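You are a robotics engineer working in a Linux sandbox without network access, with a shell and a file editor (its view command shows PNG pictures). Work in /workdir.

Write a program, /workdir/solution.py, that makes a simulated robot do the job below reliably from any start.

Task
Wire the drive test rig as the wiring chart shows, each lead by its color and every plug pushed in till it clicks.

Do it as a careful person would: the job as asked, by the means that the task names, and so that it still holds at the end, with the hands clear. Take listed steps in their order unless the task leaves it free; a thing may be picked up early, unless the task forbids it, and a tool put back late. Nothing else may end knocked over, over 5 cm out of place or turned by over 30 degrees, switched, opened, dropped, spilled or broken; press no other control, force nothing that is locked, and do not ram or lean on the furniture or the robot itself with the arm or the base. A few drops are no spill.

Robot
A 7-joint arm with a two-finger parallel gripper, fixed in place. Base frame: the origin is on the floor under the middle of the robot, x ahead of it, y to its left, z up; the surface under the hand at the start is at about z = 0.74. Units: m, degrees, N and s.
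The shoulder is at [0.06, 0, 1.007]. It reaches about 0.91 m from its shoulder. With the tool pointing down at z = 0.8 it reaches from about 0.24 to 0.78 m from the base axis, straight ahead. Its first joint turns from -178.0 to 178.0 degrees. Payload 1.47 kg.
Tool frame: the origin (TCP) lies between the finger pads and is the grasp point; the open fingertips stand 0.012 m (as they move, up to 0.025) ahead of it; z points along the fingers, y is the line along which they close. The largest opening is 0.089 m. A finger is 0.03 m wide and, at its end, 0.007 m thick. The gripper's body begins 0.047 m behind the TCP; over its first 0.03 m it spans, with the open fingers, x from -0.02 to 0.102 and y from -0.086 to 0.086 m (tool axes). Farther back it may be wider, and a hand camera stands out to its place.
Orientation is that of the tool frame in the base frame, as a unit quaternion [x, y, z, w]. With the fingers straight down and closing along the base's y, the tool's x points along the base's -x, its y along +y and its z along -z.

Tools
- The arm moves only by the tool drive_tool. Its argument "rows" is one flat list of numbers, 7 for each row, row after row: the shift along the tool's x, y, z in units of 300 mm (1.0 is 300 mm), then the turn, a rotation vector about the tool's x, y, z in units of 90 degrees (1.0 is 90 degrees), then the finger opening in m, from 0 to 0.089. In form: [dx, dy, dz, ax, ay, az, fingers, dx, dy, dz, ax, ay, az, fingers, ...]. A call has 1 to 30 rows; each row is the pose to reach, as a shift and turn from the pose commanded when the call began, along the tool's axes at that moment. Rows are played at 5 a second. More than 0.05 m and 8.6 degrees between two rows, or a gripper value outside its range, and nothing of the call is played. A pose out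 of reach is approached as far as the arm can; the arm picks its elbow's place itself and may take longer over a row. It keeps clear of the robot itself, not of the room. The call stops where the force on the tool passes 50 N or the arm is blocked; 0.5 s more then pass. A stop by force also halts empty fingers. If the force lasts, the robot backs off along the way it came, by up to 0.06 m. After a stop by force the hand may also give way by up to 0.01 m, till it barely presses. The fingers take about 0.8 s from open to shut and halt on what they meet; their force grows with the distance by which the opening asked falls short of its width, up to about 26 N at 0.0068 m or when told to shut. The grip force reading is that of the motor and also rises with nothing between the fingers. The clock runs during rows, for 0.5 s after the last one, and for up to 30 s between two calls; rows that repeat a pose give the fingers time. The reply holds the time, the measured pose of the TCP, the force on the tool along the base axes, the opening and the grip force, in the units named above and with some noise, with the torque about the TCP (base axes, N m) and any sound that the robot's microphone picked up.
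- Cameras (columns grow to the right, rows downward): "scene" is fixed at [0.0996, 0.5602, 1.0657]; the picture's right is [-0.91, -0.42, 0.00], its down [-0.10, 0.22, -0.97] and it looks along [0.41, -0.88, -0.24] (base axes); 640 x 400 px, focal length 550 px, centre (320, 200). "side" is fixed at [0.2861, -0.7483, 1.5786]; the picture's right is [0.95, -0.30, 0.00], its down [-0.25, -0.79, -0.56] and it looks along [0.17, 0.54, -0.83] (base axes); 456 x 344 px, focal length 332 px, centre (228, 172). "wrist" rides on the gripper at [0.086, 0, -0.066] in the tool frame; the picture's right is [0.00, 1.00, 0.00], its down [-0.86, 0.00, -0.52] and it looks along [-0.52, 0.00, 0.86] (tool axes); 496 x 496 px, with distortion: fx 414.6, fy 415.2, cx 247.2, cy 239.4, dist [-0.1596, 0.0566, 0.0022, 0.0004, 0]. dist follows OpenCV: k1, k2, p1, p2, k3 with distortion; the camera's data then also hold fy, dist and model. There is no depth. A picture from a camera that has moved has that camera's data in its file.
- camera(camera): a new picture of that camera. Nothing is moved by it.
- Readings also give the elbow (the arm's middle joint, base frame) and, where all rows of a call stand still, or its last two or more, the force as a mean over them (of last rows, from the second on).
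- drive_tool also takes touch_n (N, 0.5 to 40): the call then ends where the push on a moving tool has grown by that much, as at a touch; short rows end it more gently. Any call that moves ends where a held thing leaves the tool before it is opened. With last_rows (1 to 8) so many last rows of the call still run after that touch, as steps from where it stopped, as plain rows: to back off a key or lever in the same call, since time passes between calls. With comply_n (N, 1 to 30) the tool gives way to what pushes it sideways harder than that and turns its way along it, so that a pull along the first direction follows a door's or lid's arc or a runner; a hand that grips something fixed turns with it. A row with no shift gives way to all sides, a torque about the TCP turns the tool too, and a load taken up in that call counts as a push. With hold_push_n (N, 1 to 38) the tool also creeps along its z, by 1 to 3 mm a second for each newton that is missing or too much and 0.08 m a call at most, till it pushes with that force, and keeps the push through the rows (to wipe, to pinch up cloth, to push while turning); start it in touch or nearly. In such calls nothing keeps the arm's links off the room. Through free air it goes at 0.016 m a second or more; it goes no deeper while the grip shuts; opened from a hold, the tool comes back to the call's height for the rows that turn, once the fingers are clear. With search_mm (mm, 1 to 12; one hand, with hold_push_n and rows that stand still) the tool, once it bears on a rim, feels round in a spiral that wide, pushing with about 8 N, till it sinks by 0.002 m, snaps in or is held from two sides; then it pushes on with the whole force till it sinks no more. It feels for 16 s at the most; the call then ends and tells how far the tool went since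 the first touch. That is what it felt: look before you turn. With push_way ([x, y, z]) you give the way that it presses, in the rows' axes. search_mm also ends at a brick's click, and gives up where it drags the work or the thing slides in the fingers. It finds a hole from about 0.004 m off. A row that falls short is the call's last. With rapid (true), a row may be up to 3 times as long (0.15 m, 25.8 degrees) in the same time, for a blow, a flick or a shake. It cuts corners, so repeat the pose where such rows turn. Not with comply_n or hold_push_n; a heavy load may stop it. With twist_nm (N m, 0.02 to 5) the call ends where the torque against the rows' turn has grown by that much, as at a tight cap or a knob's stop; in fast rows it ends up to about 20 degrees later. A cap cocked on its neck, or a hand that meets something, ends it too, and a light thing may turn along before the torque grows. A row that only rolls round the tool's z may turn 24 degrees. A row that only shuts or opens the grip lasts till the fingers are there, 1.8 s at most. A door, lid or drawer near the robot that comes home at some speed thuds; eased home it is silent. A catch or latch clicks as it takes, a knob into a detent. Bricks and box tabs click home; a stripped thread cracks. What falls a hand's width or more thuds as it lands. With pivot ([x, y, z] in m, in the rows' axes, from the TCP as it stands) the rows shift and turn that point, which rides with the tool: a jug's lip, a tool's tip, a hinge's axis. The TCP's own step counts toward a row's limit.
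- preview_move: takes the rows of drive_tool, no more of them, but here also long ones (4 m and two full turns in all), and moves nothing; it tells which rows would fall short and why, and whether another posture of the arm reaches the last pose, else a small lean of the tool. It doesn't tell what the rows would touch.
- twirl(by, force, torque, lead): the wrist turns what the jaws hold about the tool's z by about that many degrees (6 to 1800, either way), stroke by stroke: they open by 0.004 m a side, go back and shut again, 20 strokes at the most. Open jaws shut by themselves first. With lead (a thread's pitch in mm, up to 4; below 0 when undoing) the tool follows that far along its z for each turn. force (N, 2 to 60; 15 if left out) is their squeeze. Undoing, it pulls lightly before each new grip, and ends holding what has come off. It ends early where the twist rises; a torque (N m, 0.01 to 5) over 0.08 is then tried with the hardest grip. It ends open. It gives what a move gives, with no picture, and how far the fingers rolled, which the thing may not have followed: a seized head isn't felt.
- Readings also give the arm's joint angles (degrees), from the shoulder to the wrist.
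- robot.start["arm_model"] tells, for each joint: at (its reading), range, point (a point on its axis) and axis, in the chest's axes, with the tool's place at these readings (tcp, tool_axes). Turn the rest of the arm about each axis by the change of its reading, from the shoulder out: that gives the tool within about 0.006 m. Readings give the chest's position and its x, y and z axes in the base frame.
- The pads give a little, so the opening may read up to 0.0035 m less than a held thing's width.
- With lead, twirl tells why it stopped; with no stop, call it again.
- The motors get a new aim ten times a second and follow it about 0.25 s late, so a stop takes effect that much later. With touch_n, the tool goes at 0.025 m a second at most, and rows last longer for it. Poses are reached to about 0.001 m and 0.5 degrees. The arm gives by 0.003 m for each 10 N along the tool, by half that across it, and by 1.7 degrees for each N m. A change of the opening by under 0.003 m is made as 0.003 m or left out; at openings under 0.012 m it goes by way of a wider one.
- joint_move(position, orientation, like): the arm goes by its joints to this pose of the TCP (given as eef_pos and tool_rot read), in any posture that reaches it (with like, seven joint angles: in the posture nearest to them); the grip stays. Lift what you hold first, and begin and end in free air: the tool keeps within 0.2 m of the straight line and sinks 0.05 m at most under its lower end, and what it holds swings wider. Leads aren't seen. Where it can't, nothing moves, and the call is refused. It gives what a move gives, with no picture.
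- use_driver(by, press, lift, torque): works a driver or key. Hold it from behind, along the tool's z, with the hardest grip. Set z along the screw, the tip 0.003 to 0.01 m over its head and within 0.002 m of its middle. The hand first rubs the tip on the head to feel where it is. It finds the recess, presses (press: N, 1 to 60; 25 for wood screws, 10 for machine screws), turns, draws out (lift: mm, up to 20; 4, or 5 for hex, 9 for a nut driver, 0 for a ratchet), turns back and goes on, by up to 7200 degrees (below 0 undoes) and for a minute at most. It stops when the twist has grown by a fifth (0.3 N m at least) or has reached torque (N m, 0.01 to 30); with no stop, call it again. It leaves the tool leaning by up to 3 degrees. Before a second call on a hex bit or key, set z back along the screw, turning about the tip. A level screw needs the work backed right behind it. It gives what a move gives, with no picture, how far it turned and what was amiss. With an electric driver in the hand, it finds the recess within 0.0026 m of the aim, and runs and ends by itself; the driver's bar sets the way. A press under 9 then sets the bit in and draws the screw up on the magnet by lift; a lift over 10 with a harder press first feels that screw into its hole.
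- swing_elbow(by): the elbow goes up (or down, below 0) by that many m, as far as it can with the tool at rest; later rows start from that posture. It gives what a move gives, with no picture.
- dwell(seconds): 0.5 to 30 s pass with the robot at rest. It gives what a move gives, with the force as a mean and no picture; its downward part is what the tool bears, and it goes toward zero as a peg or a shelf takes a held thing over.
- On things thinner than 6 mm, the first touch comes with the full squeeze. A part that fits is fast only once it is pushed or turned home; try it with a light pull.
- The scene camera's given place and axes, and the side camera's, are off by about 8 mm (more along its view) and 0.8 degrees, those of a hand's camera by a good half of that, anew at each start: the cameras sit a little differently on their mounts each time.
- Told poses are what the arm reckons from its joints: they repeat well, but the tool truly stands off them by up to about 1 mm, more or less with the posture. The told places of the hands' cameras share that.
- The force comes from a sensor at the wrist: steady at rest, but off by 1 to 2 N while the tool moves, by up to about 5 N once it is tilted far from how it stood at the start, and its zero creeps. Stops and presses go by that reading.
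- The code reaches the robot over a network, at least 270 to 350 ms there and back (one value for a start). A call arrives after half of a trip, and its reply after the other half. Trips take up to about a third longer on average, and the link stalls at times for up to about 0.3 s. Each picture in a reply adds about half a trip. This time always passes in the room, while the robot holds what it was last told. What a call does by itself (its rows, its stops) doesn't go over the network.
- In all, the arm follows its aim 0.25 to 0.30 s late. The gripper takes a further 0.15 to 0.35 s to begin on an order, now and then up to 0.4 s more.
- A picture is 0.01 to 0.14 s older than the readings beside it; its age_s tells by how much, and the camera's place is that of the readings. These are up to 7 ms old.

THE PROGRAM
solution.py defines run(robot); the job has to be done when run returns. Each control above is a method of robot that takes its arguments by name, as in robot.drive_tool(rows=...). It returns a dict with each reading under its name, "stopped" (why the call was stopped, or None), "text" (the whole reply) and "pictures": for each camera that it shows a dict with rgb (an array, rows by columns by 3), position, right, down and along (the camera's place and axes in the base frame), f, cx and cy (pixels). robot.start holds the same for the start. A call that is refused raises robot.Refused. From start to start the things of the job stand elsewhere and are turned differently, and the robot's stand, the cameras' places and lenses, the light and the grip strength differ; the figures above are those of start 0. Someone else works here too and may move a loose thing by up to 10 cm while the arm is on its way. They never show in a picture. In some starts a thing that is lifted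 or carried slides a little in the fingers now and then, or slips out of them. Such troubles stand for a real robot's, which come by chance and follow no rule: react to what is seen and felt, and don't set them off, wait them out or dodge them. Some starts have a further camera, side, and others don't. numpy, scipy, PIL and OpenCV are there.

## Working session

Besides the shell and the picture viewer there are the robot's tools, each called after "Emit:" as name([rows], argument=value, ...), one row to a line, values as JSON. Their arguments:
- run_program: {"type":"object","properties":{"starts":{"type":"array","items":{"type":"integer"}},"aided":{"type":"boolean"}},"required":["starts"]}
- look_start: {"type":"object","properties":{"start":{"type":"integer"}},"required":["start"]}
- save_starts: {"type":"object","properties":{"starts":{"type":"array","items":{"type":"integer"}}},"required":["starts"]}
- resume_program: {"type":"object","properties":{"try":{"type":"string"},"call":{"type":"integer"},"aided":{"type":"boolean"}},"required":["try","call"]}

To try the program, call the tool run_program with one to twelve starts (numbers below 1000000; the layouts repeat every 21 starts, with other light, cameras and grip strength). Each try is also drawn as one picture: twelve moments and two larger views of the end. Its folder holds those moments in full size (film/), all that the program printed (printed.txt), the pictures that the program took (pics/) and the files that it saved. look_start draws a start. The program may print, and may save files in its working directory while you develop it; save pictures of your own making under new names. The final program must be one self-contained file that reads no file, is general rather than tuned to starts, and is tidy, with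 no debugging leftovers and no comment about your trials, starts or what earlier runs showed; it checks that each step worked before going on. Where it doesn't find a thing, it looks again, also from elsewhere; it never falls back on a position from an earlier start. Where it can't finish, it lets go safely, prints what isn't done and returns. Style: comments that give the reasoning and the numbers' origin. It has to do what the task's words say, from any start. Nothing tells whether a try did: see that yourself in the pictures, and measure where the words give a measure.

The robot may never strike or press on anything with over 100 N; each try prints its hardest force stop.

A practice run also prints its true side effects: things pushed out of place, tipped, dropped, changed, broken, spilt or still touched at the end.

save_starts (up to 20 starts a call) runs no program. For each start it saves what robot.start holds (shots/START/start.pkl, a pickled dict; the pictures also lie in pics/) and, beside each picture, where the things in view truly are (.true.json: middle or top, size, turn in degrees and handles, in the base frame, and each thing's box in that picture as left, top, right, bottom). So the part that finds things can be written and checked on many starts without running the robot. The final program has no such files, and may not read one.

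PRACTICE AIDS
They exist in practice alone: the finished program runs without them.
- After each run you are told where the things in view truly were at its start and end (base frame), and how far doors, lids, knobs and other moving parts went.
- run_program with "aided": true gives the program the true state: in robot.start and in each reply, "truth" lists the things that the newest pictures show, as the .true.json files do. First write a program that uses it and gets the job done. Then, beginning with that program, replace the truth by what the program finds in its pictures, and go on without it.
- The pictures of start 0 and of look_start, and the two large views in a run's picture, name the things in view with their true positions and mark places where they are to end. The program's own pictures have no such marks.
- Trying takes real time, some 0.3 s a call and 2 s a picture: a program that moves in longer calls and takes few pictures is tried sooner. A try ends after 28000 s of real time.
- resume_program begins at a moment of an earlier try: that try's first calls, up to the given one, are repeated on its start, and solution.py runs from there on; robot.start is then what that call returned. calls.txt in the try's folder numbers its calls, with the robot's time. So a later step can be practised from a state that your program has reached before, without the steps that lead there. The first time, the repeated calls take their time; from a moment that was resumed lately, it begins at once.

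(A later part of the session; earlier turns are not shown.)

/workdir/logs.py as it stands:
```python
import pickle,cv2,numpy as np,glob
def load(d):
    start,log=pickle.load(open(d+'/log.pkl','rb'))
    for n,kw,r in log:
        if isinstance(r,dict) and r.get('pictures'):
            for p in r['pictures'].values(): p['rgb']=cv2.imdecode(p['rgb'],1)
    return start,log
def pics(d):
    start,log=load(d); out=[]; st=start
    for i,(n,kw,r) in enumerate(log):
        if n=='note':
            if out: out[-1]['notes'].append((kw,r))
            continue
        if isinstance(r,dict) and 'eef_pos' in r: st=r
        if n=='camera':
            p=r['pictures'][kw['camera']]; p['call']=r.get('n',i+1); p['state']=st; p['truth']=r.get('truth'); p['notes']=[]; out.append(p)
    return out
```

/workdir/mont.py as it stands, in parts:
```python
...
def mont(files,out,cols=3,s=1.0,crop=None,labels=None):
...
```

```bash
cd /workdir && grep -v '^      #' runs/009_start0/log.txt | grep -v '^swings' | cut -c1-230 | head -230
```

```text
calibrated <[560.7 101.7 740.3] y-0.3 p0.0 r0.0> [-0.0059 -0.0021  0.0074  0.077   0.0868  0.4662] [3 4 4 4 4 4]
loose {red: [red<[-183.   -69.4    6.5] y-0.0 p0.0 r0.0>0.93, red<[-185.7 -116.2    6.5] y-0.0 p0.0 r0.0>0.86], black: [black<[ -87.3 -143.5    6.5] y-30.0 p-0.0 r0.0>0.88, black<[ -65.1 -101.7    6.5] y-30.0 p-0.0 r0.0>0.87], ora
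connect CONTROLLER SENS [white<[-101.7 -313.3    6.5] y-20.0 p-0.0 r0.0>0.95, white<[-115.2 -360.1    6.5] y-20.0 p-0.0 r0.0>0.87]
take white<[-101.5 -313.5    7.5] y-19.8 p-1.9 r0.0>0.95 0.49235535
held white<[ -45.5 -291.3   43.5] y-0.1 p-6.0 r0.0>0.00 0.41634163 [ 0.0013 -0.0005  0.0011 -0.      6.0084 -0.    ] <[ -51.3 -290.7   62.7] y-0.1 p0.1 r-0.0>
mouth [ 0.   -0.4   0.38]
push -7.000 [ 8.2   0.39 -0.85] [ 3.84 -0.4  -1.77] None
push -5.000 [ 7.5   0.19 -0.85] [ 7.96 -0.47 -3.3 ] None
push -3.000 [ 5.7   0.08 -0.95] [ 9.26 -0.37 -3.53] None
push -1.000 [ 4.9   0.07 -0.95] [13.3  -0.39 -6.52] None
push 1.000 [ 1.2   0.06 -0.75] [ 8.58 -0.82 -3.95] snap
pull 0 [ 1.3   0.06 -0.65] [ 0.89  0.25 -0.27] None
pull 1.500 [ 1.3   0.06 -0.65] [-2.42 -0.28  0.73] None
pull 3 [ 1.4  -0.04 -0.55] [-6.13  0.35  2.04] None
pull 0 [ 1.3   0.06 -0.65] [-0.13 -0.03 -0.63] None
seated CONTROLLER SENS white<[ -11.9 -291.    42.5] y-0.0 p0.0 r0.0>0.00 0.43400976
connect GYRO OUT [white<[ -72.3 -394.5    6.5] y-40.0 p-0.0 r0.0>0.84]
take white<[ -71.9 -393.     7.6] y-34.6 p-0.4 r-0.1>0.85 0.5095451
held white<[ -46.  -353.1   44. ] y-0.2 p-4.6 r0.0>0.00 0.45145825 [ 0.0009 -0.0006  0.0014 -0.      4.7339  0.    ] <[ -51.4 -352.5   62.7] y-0.2 p0.0 r0.1>
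mouth [0.  0.6 1.5]
push -7.000 [ 8.96  0.09 -0.38] [ 3.93 -0.94 -1.89] None
push -5.000 [ 8.66 -0.01 -0.48] [ 7.45 -2.39 -3.75] None
push -3.000 [ 7.16 -0.41 -0.58] [ 8.1  -2.24 -4.13] None
push -1.000 [ 6.96 -0.42 -0.68] [12.1  -4.07 -5.89] None
push 1.000 [ 4.56 -0.63 -0.78] [14.09 -4.97 -6.66] None
push 3.000 [ 4.06 -0.63 -0.88] [16.64 -5.85 -7.81] None
push 5.000 [ 0.06 -0.45 -0.58] [12.   -4.92 -5.56] snap
pull 0 [ 0.26 -0.55 -0.38] [ 2.31 -1.49 -1.52] None
pull 1.500 [ 0.36 -0.65 -0.38] [-1.71 -0.42  0.06] None
pull 3 [ 0.46 -0.65 -0.28] [-6.71  0.7   1.93] None
pull 0 [ 0.26 -0.55 -0.38] [ 0.85 -2.56 -1.62] None
seated GYRO OUT white<[ -11.  -351.9   42.5] y-0.0 p0.0 r0.0>0.00 0.4694766
connect CONTROLLER DATA [blue<[-124.8 -428.8    6.5] y20.0 p0.0 r0.0>0.93, blue<[-106.2 -473.5    6.5] y20.0 p0.0 r0.0>0.93]
take blue<[-124.4 -429.2    6. ] y23.0 p-1.4 r0.2>0.93 0.45360255
held blue<[ -50.3 -251.    42.9] y0.1 p-2.3 r-0.0>0.00 0.4606526 [ 0.0007 -0.0003  0.0009  0.      2.3515  0.    ] <[ -56.1 -250.7   63.4] y0.1 p-0.0 r-0.2>
mouth [0.   1.06 1.15]
push -11.000 [11.03  0.01  0.16] [ 0.38 -0.73  0.23] None
push -9.000 [ 9.93 -0.6   0.96] [ 1.75 -1.78  1.52] None
push -7.000 [ 8.73 -0.81  0.96] [ 4.06 -3.02  0.37] None
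push -5.000 [ 7.53 -1.11  1.06] [ 5.68 -2.8  -0.14] None
push -3.000 [ 4.73 -1.02  0.96] [ 5.06 -3.11  0.34] None
push -1.000 [ 4.13 -0.93  0.86] [ 8.14 -4.62 -1.13] None
push 1.000 [ 3.63 -0.93  0.86] [10.2  -4.64 -1.84] None
push 3.000 [ 2.93 -0.93  0.66] [13.58 -5.67 -3.33] None
push 5.000 [-1.37 -1.05  0.76] [15.27 -4.78 -3.2 ] snap
pull 0 [-1.77 -1.06  0.96] [ 1.38 -2.4   2.49] None
pull 1.500 [-1.67 -1.16  1.06] [-3.64 -1.84  4.72] None
pull 3 [-1.57 -1.06  1.06] [-5.42 -2.08  5.28] None
pull 0 [-1.67 -1.06  0.96] [-0.58 -3.11  3.07] None
seated CONTROLLER DATA blue<[ -11.7 -250.3   42.5] y-0.0 p0.0 r0.0>0.00 0.39778826
connect MOTOR DRIVER DATA [blue<[ -99.  -469.8    6.5] y-60.0 p-0.0 r0.0>0.95]
take blue<[ -98.8 -470.     6.7] y-59.7 p0.1 r0.0>0.92 0.4375762
held blue<[ -49.9 -453.9   42.8] y-0.1 p-2.6 r-0.0>0.00 0.47189483 [ 0.0012 -0.0001  0.0006 -0.      2.5758  0.    ] <[ -56.  -453.7   63.2] y-0.1 p-0.0 r-0.1>
mouth [0.   0.8  1.56]
push -11.000 [10.43 -0.6  -0.23] [ 0.23 -0.16 -0.22] None
push -9.000 [10.03 -0.6  -0.13] [ 2.7  -2.07 -1.49] None
push -7.000 [ 9.13 -0.8  -0.13] [ 5.46 -4.13 -2.77] None
push -5.000 [ 7.53 -0.61 -0.23] [ 6.86 -4.05 -2.95] None
push -3.000 [ 5.03 -0.62 -0.33] [ 5.95 -4.42 -2.91] None
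push -1.000 [ 4.83 -0.62 -0.43] [ 7.57 -4.51 -3.29] None
push 1.000 [ 4.03 -0.93 -0.63] [10.93 -5.94 -4.79] None
push 3.000 [ 3.53 -0.73 -0.33] [13.82 -7.84 -5.98] None
push 5.000 [ 3.03 -0.73 -0.43] [16.02 -8.41 -6.22] None
push 7.000 [-1.47 -0.65 -0.23] [12.25 -6.99 -4.4 ] snap
pull 0 [-1.27 -0.65 -0.03] [ 2.22 -2.91 -1.45] None
pull 1.500 [-1.27 -0.75 -0.03] [-1.88 -0.91  0.08] None
pull 3 [-1.27 -0.75  0.07] [-3.81 -0.91  0.43] None
pull 0 [-1.27 -0.65 -0.03] [ 0.78 -3.14 -1.38] None
seated MOTOR DRIVER DATA blue<[ -10.6 -453.2   42.5] y-0.0 p0.0 r0.0>0.00 0.40483
connect CONTROLLER PWR [black<[ -63.9 -101.2    6.5] y-30.0 p-0.0 r0.0>0.83, black<[ -84.6 -144.4    6.5] y-30.0 p-0.0 r0.0>0.78]
take black<[ -84.4 -144.4    5.8] y-25.9 p-0.2 r1.2>0.89 0.56554055
held black<[ -47.1 -211.    42.9] y0.2 p-2.6 r-0.1>0.00 0.47768852 [ 0.0009 -0.0006  0.0006 -0.      2.6139 -0.    ] <[ -52.8 -210.4   64. ] y0.2 p-0.0 r-0.1>
mouth [0.   1.18 0.87]
push -8.000 [ 8.75 -1.01  0.66] [ 2.04 -2.06  1.07] None
push -6.000 [ 7.55 -1.11  0.66] [ 4.28 -2.97  0.27] None
push -4.000 [ 6.25 -1.12  0.76] [ 6.71 -3.56 -0.67] None
push -2.000 [ 5.85 -1.12  0.66] [ 9.08 -3.88 -1.68] None
push 0.000 [ 3.85 -1.23  0.66] [10.76 -4.47 -2.13] None
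push 2.000 [ 3.25 -1.33  0.46] [13.57 -5.28 -3.27] None
push 4.000 [ 2.75 -1.14  0.66] [15.7  -5.32 -4.15] None
push 6.000 [-1.05 -1.25  0.66] [11.47 -4.41 -2.23] snap
pull 0 [-0.85 -1.35  0.86] [ 1.34 -2.24  2.48] None
pull 1.500 [-0.85 -1.35  0.86] [-1.95 -2.65  3.82] None
pull 3 [-0.75 -1.35  0.96] [-4.92 -1.54  5.33] None
pull 0 [-0.85 -1.35  0.76] [ 1.21 -2.49  2.43] None
seated CONTROLLER PWR black<[ -10.7 -210.2   42.5] y-0.0 p0.0 r0.0>0.00 0.5281076
connect POWER HUB 1 [black<[ -30.6 -102.3    6.5] y10.0 p0.0 r0.0>0.85]
take black<[ -29.9 -101.6    6.7] y12.0 p-0.3 r0.2>0.83 0.599673
held black<[ -47.  -111.7   42.6] y0.2 p-2.8 r0.3>0.00 0.45456037 [ 0.0008 -0.      0.0001  0.      2.8302  0.    ] <[ -52.5 -111.7   63.4] y0.2 p-0.2 r0.1>
mouth [0.   1.37 0.45]
push -8.000 [ 8.17 -1.31  0.75] [ 2.78 -2.45 -1.63] None
push -6.000 [ 7.27 -1.32  0.15] [ 4.04 -2.41 -1.23] None
push -4.000 [ 6.07 -1.42  0.35] [ 6.93 -3.11 -2.16] None
push -2.000 [ 5.87 -1.42  0.35] [10.36 -2.84 -4.76] None
push 0.000 [ 3.77 -1.43  0.15] [11.81 -3.23 -5.82] None
push 2.000 [ 3.07 -1.44  0.25] [14.83 -3.98 -7.24] None
push 4.000 [-0.93 -1.46  0.35] [ 9.17 -3.14 -4.36] snap
pull 0 [-0.83 -1.46  0.45] [ 2.38 -3.05  0.02] None
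pull 1.500 [-0.83 -1.46  0.45] [-1.27 -2.49  1.91] None
pull 3 [-0.63 -1.55  0.55] [-6.8  -1.54  4.34] None
pull 0 [-0.73 -1.45  0.35] [ 2.11 -3.56  0.12] None
seated POWER HUB 1 black<[ -12.4 -111.1   42.5] y-0.0 p0.0 r0.0>0.00 0.515886
connect MOTOR DRIVER PWR [orange<[ -73.2 -203.9    6.5] y50.0 p0.0 r0.0>0.87, orange<[ -51.  -239.6    6.5] y60.0 p0.0 r0.0>0.83]
take orange<[ -50.9 -239.2    5.9] y67.6 p0.3 r-0.4>0.70 0.4874142
TROUBLE orange something lay under the fingers
connect MOTOR DRIVER PWR [orange<[ -45.  -244.2    6.5] y60.0 p0.0 r0.0>0.85, orange<[ -78.3 -212.1    6.5] y60.0 p0.0 r0.0>0.84]
take orange<[ -45.6 -244.6    6.8] y61.8 p-0.3 r-0.4>0.78 0.52616537
TROUBLE orange something lay under the fingers
connect MOTOR DRIVER PWR [orange<[ -78.3 -211.1    6.5] y60.0 p0.0 r0.0>0.84, orange<[ -46.2 -244.4    6.5] y60.0 p0.0 r0.0>0.82]
take orange<[ -45.8 -244.1    6.3] y61.6 p-0.2 r-0.5>0.79 0.51844734
TROUBLE orange something lay under the fingers
connect MOTOR DRIVER PWR [orange<[ -78.3 -212.     6.5] y60.0 p0.0 r0.0>0.84, orange<[ -46.2 -244.1    6.5] y60.0 p0.0 r0.0>0.82]
take orange<[ -45.9 -244.2    6.7] y61.3 p-0.3 r-0.5>0.79 0.52451354
TROUBLE orange something lay under the fingers
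connect BATTERY OUT [red<[-150.  -182.     6.5] y-10.0 p-0.0 r0.0>0.84, red<[-133.8 -154.4    6.5] y-30.0 p-0.0 r0.0>0.83]
take red<[-134.6 -154.3    7. ] y-25.7 p-3.5 r0.4>0.82 0.515446
TROUBLE red something lay under the fingers
connect BATTERY OUT [red<[-134.7 -154.4    6.5] y-20.0 p-0.0 r0.0>0.88, red<[-147.6 -183.2    6.5] y-10.0 p-0.0 r0.0>0.82]
take red<[-135.6 -154.2    7.1] y-24.1 p-0.7 r0.2>0.87 0.4903055
held red<[-46.9   0.2  42.6] y-0.1 p-2.3 r0.1>0.00 0.48567954 [ 0.0012 -0.0005  0.0002 -0.      2.3982  0.    ] <[-52.4   0.7  65.7] y-0.1 p-0.3 r0.2>
mouth [0.   0.75 0.11]
push -7.000 [ 9.42 -0.01 -0.38] [ 7.55 -1.17 -5.66] None
push -5.000 [ 7.52 -0.82 -0.68] [ 9.16 -1.82 -6.17] None
push -3.000 [ 5.82 -0.83 -0.88] [10.57 -1.43 -6.48] None
push -1.000 [ 5.42 -0.93 -0.88] [13.22 -1.5  -7.67] None
push 1.000 [ 4.72 -0.93 -0.98] [15.85 -1.97 -9.2 ] None
push 3.000 [ 0.82 -0.55 -0.68] [12.79 -1.74 -7.83] snap
pull 0 [ 1.02 -0.55 -0.48] [ 3.04 -1.55 -3.08] None
pull 1.500 [ 1.12 -0.45 -0.48] [ 0.47 -2.46 -2.33] None
pull 3 [ 1.12 -0.55 -0.38] [-2.95 -1.8  -0.69] None
pull 0 [ 1.02 -0.55 -0.48] [ 1.35 -2.32 -1.32] None
seated BATTERY OUT red<[-13.    0.6  42.5] y-0.0 p0.0 r0.0>0.00 0.43171126
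connect POWER HUB IN [red<[-144.3 -180.8    6.5] y-70.0 p-0.0 r0.0>0.85]
take red<[-146.  -180.3    7. ] y-70.2 p-0.7 r0.0>0.85 0.45339653
TROUBLE red the plug slipped out of the fingers
connect POWER HUB IN [red<[-118.5 -166.2    6.5] y-70.0 p-0.0 r0.0>0.96]
take red<[-119.4 -165.6    7.3] y-71.5 p-0.8 r0.7>0.82 0.48179764
held red<[-49.2 -71.9  40. ] y0.2 p-2.8 r-0.2>0.00 0.30531818 [-0.0022 -0.0003 -0.0024  0.      2.5723 -0.    ] <[-51.3 -71.6  62.9] y0.2 p0.5 r-0.5>
mouth None
push -7.000 [10.66  0.25  1.42] [3.92 0.82 1.79] None
push -5.000 [9.16 0.04 1.62] [7.45 1.03 0.67] None
push -3.000 [7.86 0.03 2.32] [7.26 1.02 1.21] None
push -1.000 [ 6.36 -0.07  2.62] [7.71 1.31 1.64] None
push 1.000 [ 4.46 -0.08  3.22] [7.22 1.04 2.4 ] None
push 3.000 [ 2.96 -0.19  3.92] [7.   1.27 2.68] None
push 5.000 [ 1.26 -0.2   4.22] [6.67 0.38 3.33] None
push 7.000 [-0.64 -0.11  4.82] [6.   0.52 4.02] None
push 9.000 [-0.74 -0.11  4.82] [7.88 1.17 1.85] None
push 11.000 [-0.74 -0.11  4.82] [ 9.54  0.58 -0.05] None
push 13.000 [-0.74 -0.11  4.82] [12.24  0.61 -3.35] None
push 15.000 [-0.84 -0.11  4.82] [14.92  0.61 -6.65] None
push 17.000 [-0.84 -0.11  4.82] [17.1   1.78 -9.38] None
push 19.000 [-0.84 -0.11  4.82] [ 19.8    1.8  -12.69] None
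TROUBLE red the plug did not go in
connect MOTOR A IN [yellow<[ -82.5 -522.1    6.5] y20.0 p0.0 r0.0>0.95, yellow<[ -64.2 -565.6    6.5] y20.0 p0.0 r0.0>0.95]
take yellow<[ -63.5 -566.5    5.4] y22.5 p-0.1 r-0.2>0.94 0.48989555
held yellow<[ -46.4 -599.7   43.8] y-0.1 p-2.4 r-0.2>0.00 0.4511886 [ 0.0001 -0.0002  0.0012  0.      2.8601  0.    ] <[ -51.4 -599.4   63.7] y-0.1 p-0.2 r-0.1>
mouth [0.   0.03 0.15]
push -7.000 [7.81 0.39 1.26] [ 0.59 -0.15  0.64] None
push -5.000 [6.41 0.49 1.16] [ 2.57 -0.62  1.26] None
push -3.000 [5.71 0.28 0.96] [ 6.   -1.65  0.31] None
push -1.000 [5.21 0.18 0.86] [ 8.15 -3.61 -0.83] None
push 1.000 [3.41 0.07 0.96] [ 9.52 -4.65 -1.03] None
push 3.000 [2.91 0.17 0.96] [12.42 -6.17 -2.47] None
push 5.000 [2.51 0.17 0.76] [13.82 -6.28 -2.96] None
push 7.000 [-0.79 -0.25  1.06] [15.78 -7.81 -3.4 ] snap
pull 0 [-1.59 -0.35  1.36] [-1.08  0.62  2.84] None
pull 1.500 [-1.49 -0.45  1.46] [-4.65  1.07  3.64] None
pull 3 [-1.39 -0.45  1.46] [-6.53  2.09  4.09] None
pull 0 [-1.49 -0.35  1.36] [-2.78 -0.02  2.73] None
seated MOTOR A IN yellow<[ -12.  -599.    42.5] y-0.0 p0.0 r0.0>0.00 0.44345394
connect MOTOR DRIVER A [yellow<[ -67.2 -510.2    6.5] y30.0 p0.0 r0.0>0.97]
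take yellow<[ -66.2 -510.3    5.2] y28.6 p0.4 r0.1>0.95 0.47695813
held yellow<[ -47.6 -494.3   43.4] y0.1 p-2.0 r0.1>0.00 0.4999061 [ 0.0001 -0.0004  0.0007  0.      1.99    0.    ] <[ -53.1 -493.9   64.5] y0.1 p0.0 r0.2>
mouth [0.   0.32 0.03]
push -7.000 [7.32 0.39 1.34] [0.23 0.35 1.61] None
push -5.000 [5.92 0.29 1.24] [2.6  0.14 2.11] None
push -3.000 [ 5.02 -0.02  1.24] [ 5.77 -0.61  1.2 ] None
push -1.000 [ 4.32 -0.32  1.04] [ 8.27 -2.58 -0.02] None
push 1.000 [ 3.12 -0.23  1.34] [ 9.97 -3.48 -0.93] None
push 3.000 [ 2.62 -0.13  1.24] [11.89 -4.5  -1.8 ] None
push 5.000 [ 1.72 -0.34  0.84] [15.31 -5.87 -3.29] None
push 7.000 [-2.38 -0.46  1.34] [11.26 -4.13 -0.89] snap
pull 0 [-2.28 -0.55  1.54] [ 2.51 -0.94  2.49] None
pull 1.500 [-2.18 -0.55  1.54] [-1.78  0.59  3.98] None
pull 3 [-2.18 -0.55  1.64] [-4.15 -0.06  4.4 ] None
pull 0 [-2.28 -0.55  1.54] [ 0.26 -2.09  2.5 ] None
seated MOTOR DRIVER A yellow<[ -12.7 -493.5   42.5] y-0.0 p0.0 r0.0>0.00 0.5074016
connect MOTOR B IN [green<[-140.1 -637.3    6.5] y10.0 p0.0 r0.0>0.87, green<[-141.3 -551.2    6.5] y10.0 p0.0 r0.0>0.75]
take green<[-139.4 -637.4    6.3] y12.1 p-1.1 r-0.2>0.88 0.42052257
held green<[ -46.1 -671.4   42.1] y0.2 p-1.3 r-0.2>0.00 0.38334128 [ 0.0013 -0.0001 -0.0004  0.      1.4659  0.    ] <[ -58.5 -671.3   66.1] y0.2 p-15.2 r0.0>
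mouth [ 0.    0.29 -0.06]
push -7.000 [7.85 0.22 0.25] [ 0.95 -0.09  0.73] None
push -5.000 [6.35 0.32 0.55] [ 3.11 -0.35  0.37] None
push -3.000 [5.85 0.42 0.55] [ 6.33 -1.7  -0.73] None
push -1.000 [5.45 0.41 0.45] [ 9.05 -3.73 -1.96] None
push 1.000 [3.65 0.5  0.35] [ 9.78 -3.91 -2.25] None
push 3.000 [3.05 0.3  0.35] [12.36 -5.91 -3.  ] None
push 5.000 [2.55 0.4  0.25] [14.26 -6.52 -3.29] None
push 7.000 [-1.44 -0.02  0.65] [11.84 -5.73 -2.87] snap
pull 0 [-1.24 -0.22  0.85] [1.44 0.06 0.56] None
pull 1.500 [-1.14 -0.42  1.05] [-3.79  2.45  2.59] None
pull 3 [-1.04 -0.42  1.05] [-5.42  2.63  2.85] None
pull 0 [-1.14 -0.42  0.95] [-0.35  0.42  1.7 ] None
seated MOTOR B IN green<[ -12.5 -670.7   42.5] y-0.0 p0.0 r0.0>0.00 0.40237236
connect MOTOR DRIVER B [green<[-141.6 -550.7    6.5] y20.0 p0.0 r0.0>0.72]
take green<[-139.6 -550.5    6.2] y14.2 p-0.5 r-0.3>0.79 0.40956032
TROUBLE green something lay under the fingers
connect MOTOR DRIVER B [green<[-141.6 -540.9    6.5] y60.0 p0.0 r0.0>0.71]
take green<[-140.1 -541.2    5.8] y59.8 p1.2 r0.1>0.69 0.44031888
held green<[ -48.2 -534.4   41.8] y0.1 p-3.8 r0.0>0.00 0.37719163 [-0.001  -0.0005 -0.0004  0.      3.7463  0.    ] <[ -52.1 -533.9   63.5] y0.1 p-0.0 r-0.1>
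mouth [0.   0.38 0.16]
push -7.000 [ 7.09 -0.31 -0.22] [ 0.02 -0.48  0.13] None
push -5.000 [ 5.99  0.48 -0.42] [ 1.73 -0.87 -1.04] None
push -3.000 [5.79 0.78 0.08] [ 5.93 -1.39 -0.98] None
push -1.000 [5.88 1.08 0.68] [ 8.34 -1.47 -0.76] None
push 1.000 [5.68 1.58 0.98] [12.06 -2.74 -1.92] None
push 3.000 [5.68 1.68 1.18] [14.9  -3.59 -3.22] None
push 5.000 [5.88 2.38 1.58] [16.9  -4.27 -2.94] None
push 7.000 [5.48 2.68 1.88] [20.39 -4.43 -3.72] None
push 9.000 [5.27 3.18 2.38] [22.76 -4.35 -3.99] None
push 11.000 [4.97 4.18 2.78] [24.46 -5.27 -3.74] None
push 13.000 [4.47 4.58 3.48] [27.17 -5.54 -4.53] None
push 15.000 [4.16 5.07 3.88] [29.35 -5.29 -4.09] None
push 17.000 [3.76 5.77 4.38] [31.17 -4.95 -4.45] None
push 19.000 [3.06 6.17 4.78] [32.01 -4.44 -3.57] None
TROUBLE green the plug did not go in
connect MOTOR DRIVER B [green<[ -66.  -556.1    6.5] y30.0 p0.0 r0.0>0.81]
take green<[ -62.4 -550.2    7.1] y38.6 p-0.5 r0.3>0.83 0.2714217
held green<[ -52.8 -533.7   40.6] y-0.2 p-2.2 r-0.2>0.00 0.36680114 [-0.0054  0.0005 -0.0016  0.      2.1293 -0.    ] <[ -51.9 -534.1   63.3] y-0.2 p-0.0 r-0.1>
```

View /workdir/runs/009_start0/film.png

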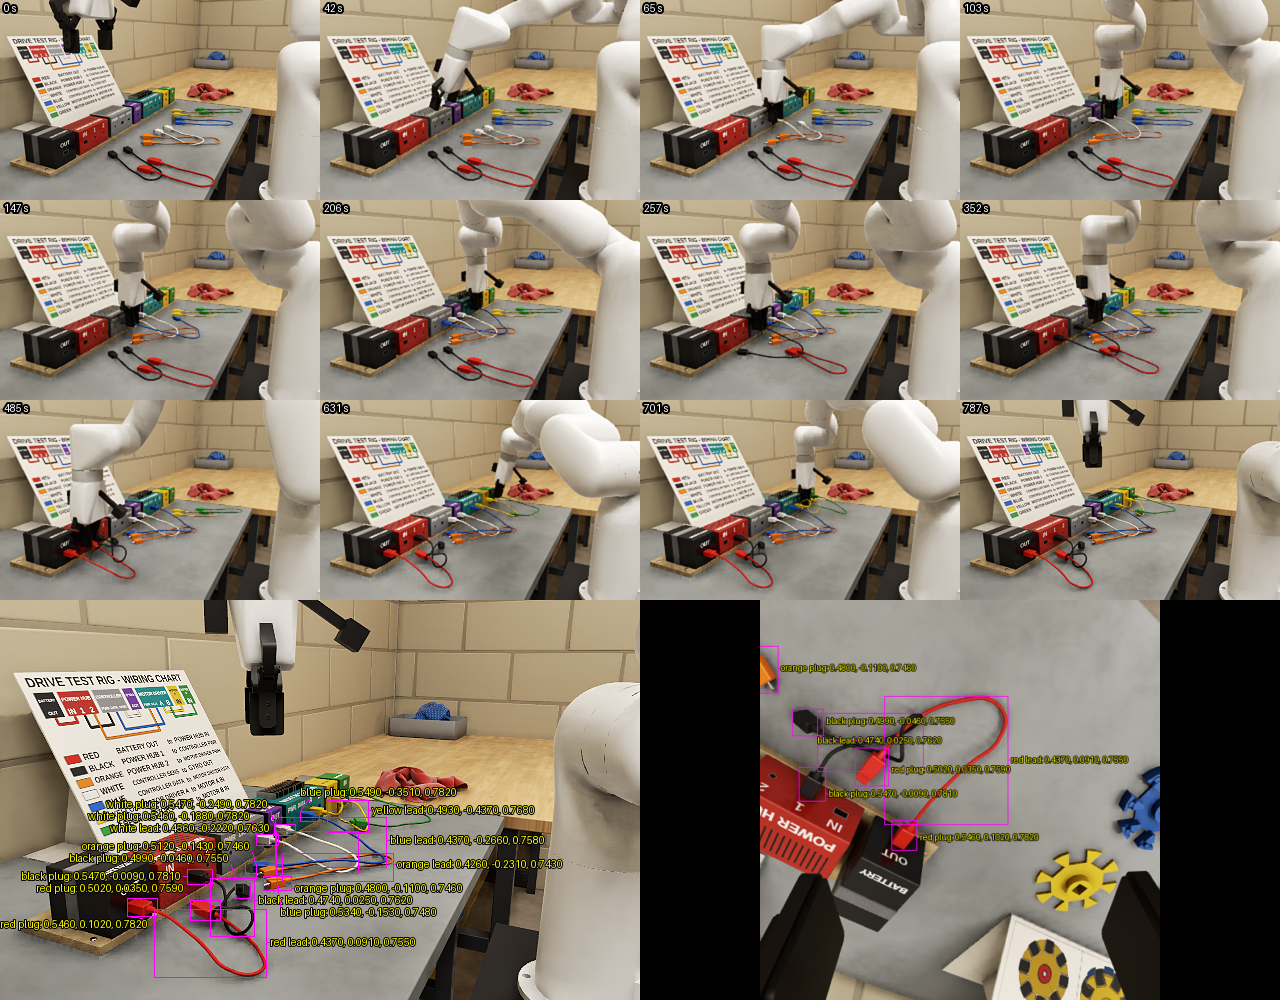

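```bash
cd /workdir && cat > film.py <<'E'
import sys
from logs import *; from mont import mont
d=sys.argv[1]; P=pics(d); a=int(sys.argv[2]); b=int(sys.argv[3]); cols=int(sys.argv[4]) if len(sys.argv)>4 else 6
sel=[p for p in P if a<=p['call']<=b]
if len(sys.argv)>5: sel=[p for p in sel if p['notes'] and p['notes'][0][0] in sys.argv[5].split(',')]
mont([p['rgb'] for p in sel],'v/a.png',cols,min(1.0,1980/496/cols),labels=[f"{p['call']} "+' '.join(k if k!='connect' else str(v[0]) for k,v in p['notes'] if k in('connect','take','held','seated','TROUBLE')) for p in sel])
print(len(sel),[p['call'] for p in sel])
E
python film.py runs/009_start0 20 340 6 connect,take
```

```text
30 [33, 36, 57, 62, 85, 88, 113, 116, 142, 145, 169, 172, 195, 198, 205, 208, 215, 218, 225, 228, 235, 238, 245, 248, 270, 275, 284, 287, 315, 320]
```

View /workdir/v/a.png

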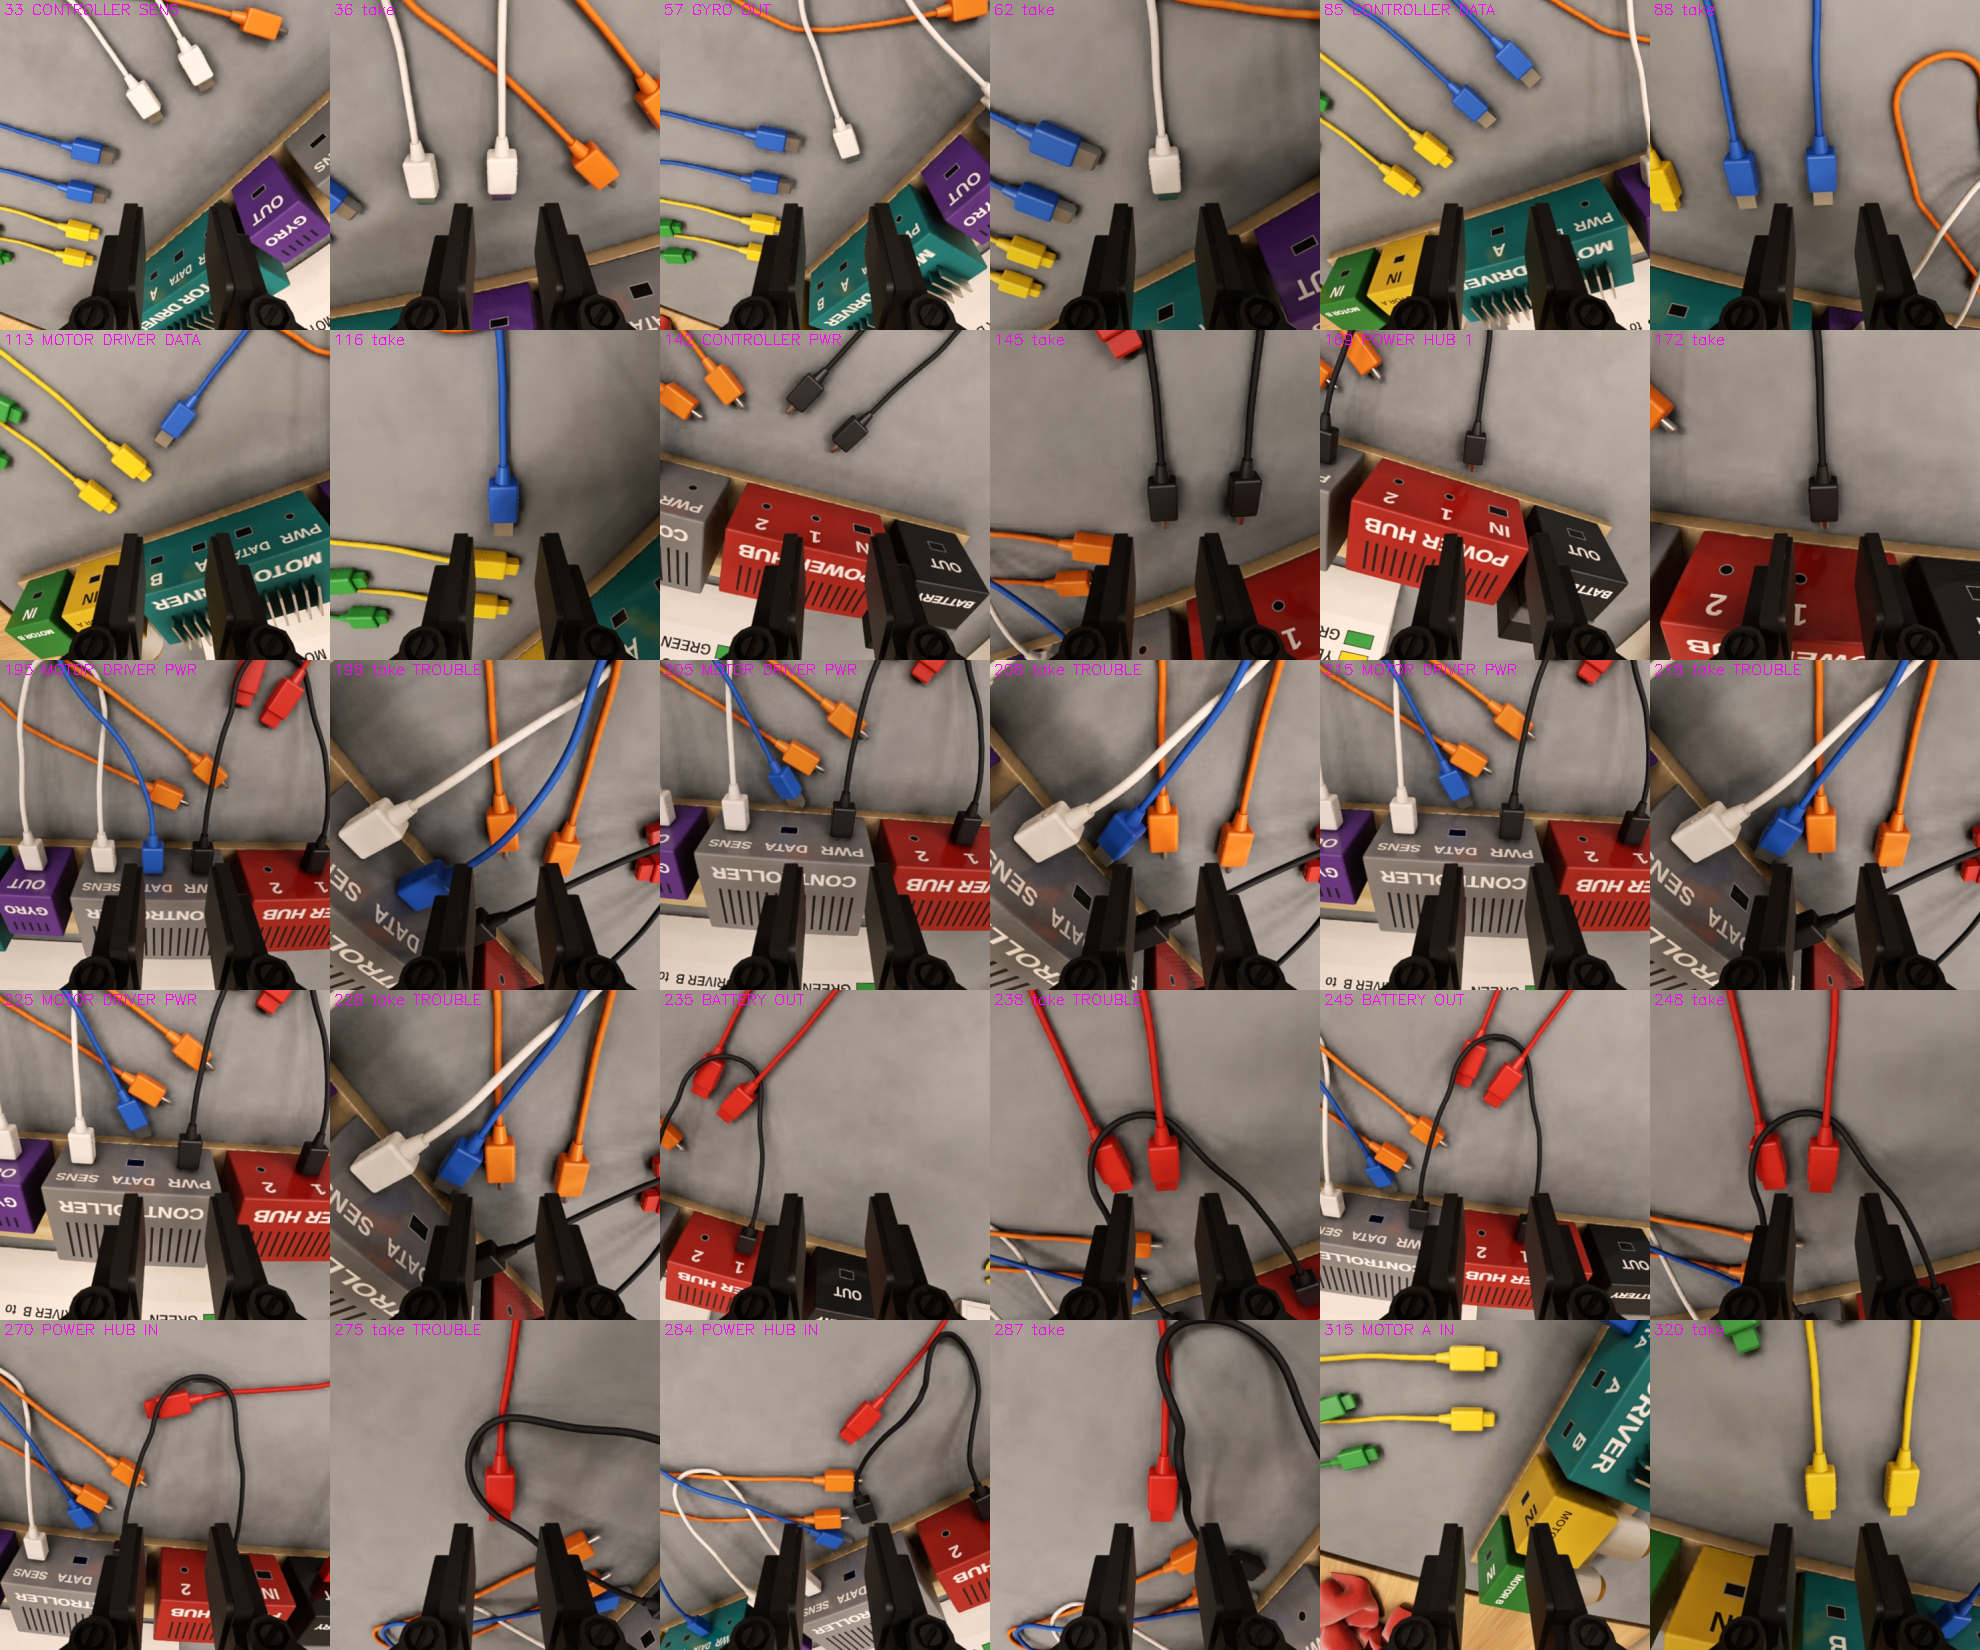

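```bash
cd /workdir && grep -n -A8 '#198 cam' runs/009_start0/log.txt | cut -c1-260; grep -n -A9 '#275 cam' runs/009_start0/log.txt | cut -c1-260; python film.py runs/009_start5 20 500 7 connect,take; cp v/a.png v/b.png; python film.py runs/009_start8 20 500 7 connect,take
```

```text
308:      #198 camera 
309-take orange<[ -50.9 -239.2    5.9] y67.6 p0.3 r-0.4>0.70 0.4874142
310-      #199 drive t=311.6 p=[0.5063, -0.1426, 0.7888] F=[-0.3, 0.3, 0.0] gap=0.0266 q=[-140, -31, 122, 126, 40, 43, 67]  
311-      #200 drive t=313.3 p=[0.5064, -0.1405, 0.7797] F=[-3.1, 2.2, 1.1] gap=0.0259 q=[-141, -32, 123, 126, 42, 43, 66] stopped in row 4: the force on the tool changed by as much as was asked; the commanded pos {'heard': 'pop'}
312-TROUBLE orange something lay under the fingers
313-      #201 drive t=314.4 p=[0.5067, -0.1415, 0.7799] F=[-2.92, 1.82, 1.16] gap=0.0255 q=[-141, -32, 123, 126, 42, 43, 66]  
314-      #202 drive t=315.8 p=[0.5069, -0.1419, 0.8262] F=[0.0, 0.3, -0.1] gap=0.0259 q=[-134, -28, 114, 126, 35, 48, 70]  
315-      #203 preview_move every row is in reach
316-      #204 drive t=319.1 p=[0.525, -0.1182, 0.9019] F=[0.0, 0.5, -0.2] gap=0.0259 q=[-119, -35, 95, 119, 40, 64, 133]  
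421:      #275 camera 
422-take red<[-146.  -180.3    7. ] y-70.2 p-0.7 r0.0>0.85 0.45339653
423-      #276 drive t=428.3 p=[0.413, -0.0739, 0.7881] F=[0.3, 0.5, -0.1] gap=0.0259 q=[0, 0, -12, 151, 0, 29, -121]  
424-      #277 drive t=430.8 p=[0.4133, -0.0735, 0.77] F=[0.8, 0.6, 1.9] gap=0.0259 q=[0, 4, -12, 152, 2, 25, -122] stopped in row 6: the force on the tool changed by as much as was asked; the commanded pos 
425-      #278 drive t=436.7 p=[0.4132, -0.0734, 0.7717] F=[-0.21, -0.04, 5.72] gap=0.0181 q=[0, 3, -12, 152, 1, 25, -122]  
426-      #279 drive t=440.8 p=[0.5078, 0.0309, 0.8059] F=[-0.2, 0.2, 0.2] gap=0.003 q=[2, 11, 2, 133, -1, 36, -175]  {'heard': 'pop'}
427-TROUBLE red the plug slipped out of the fingers
428-      #280 drive t=442.5 p=[0.5077, 0.0308, 0.805] F=[-0.34, 0.42, 0.4] gap=0.0255 q=[2, 11, 2, 133, -1, 36, -175]  
429-      #281 drive t=443.6 p=[0.5077, 0.0299, 0.8249] F=[-0.4, 0.2, 0.0] gap=0.0255 q=[2, 9, 2, 132, -1, 39, -175]  
430-      #282 preview_move every row is in reach
34 [33, 36, 59, 62, 85, 88, 114, 117, 141, 144, 167, 170, 193, 196, 203, 206, 230, 233, 240, 243, 250, 253, 276, 279, 298, 301, 325, 328, 350, 353, 375, 378, 400, 403]
36 [33, 38, 61, 64, 87, 90, 116, 119, 144, 147, 171, 174, 198, 201, 224, 227, 234, 237, 244, 247, 270, 273, 297, 300, 324, 327, 349, 354, 377, 380, 402, 405, 423, 426, 432, 435]
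```

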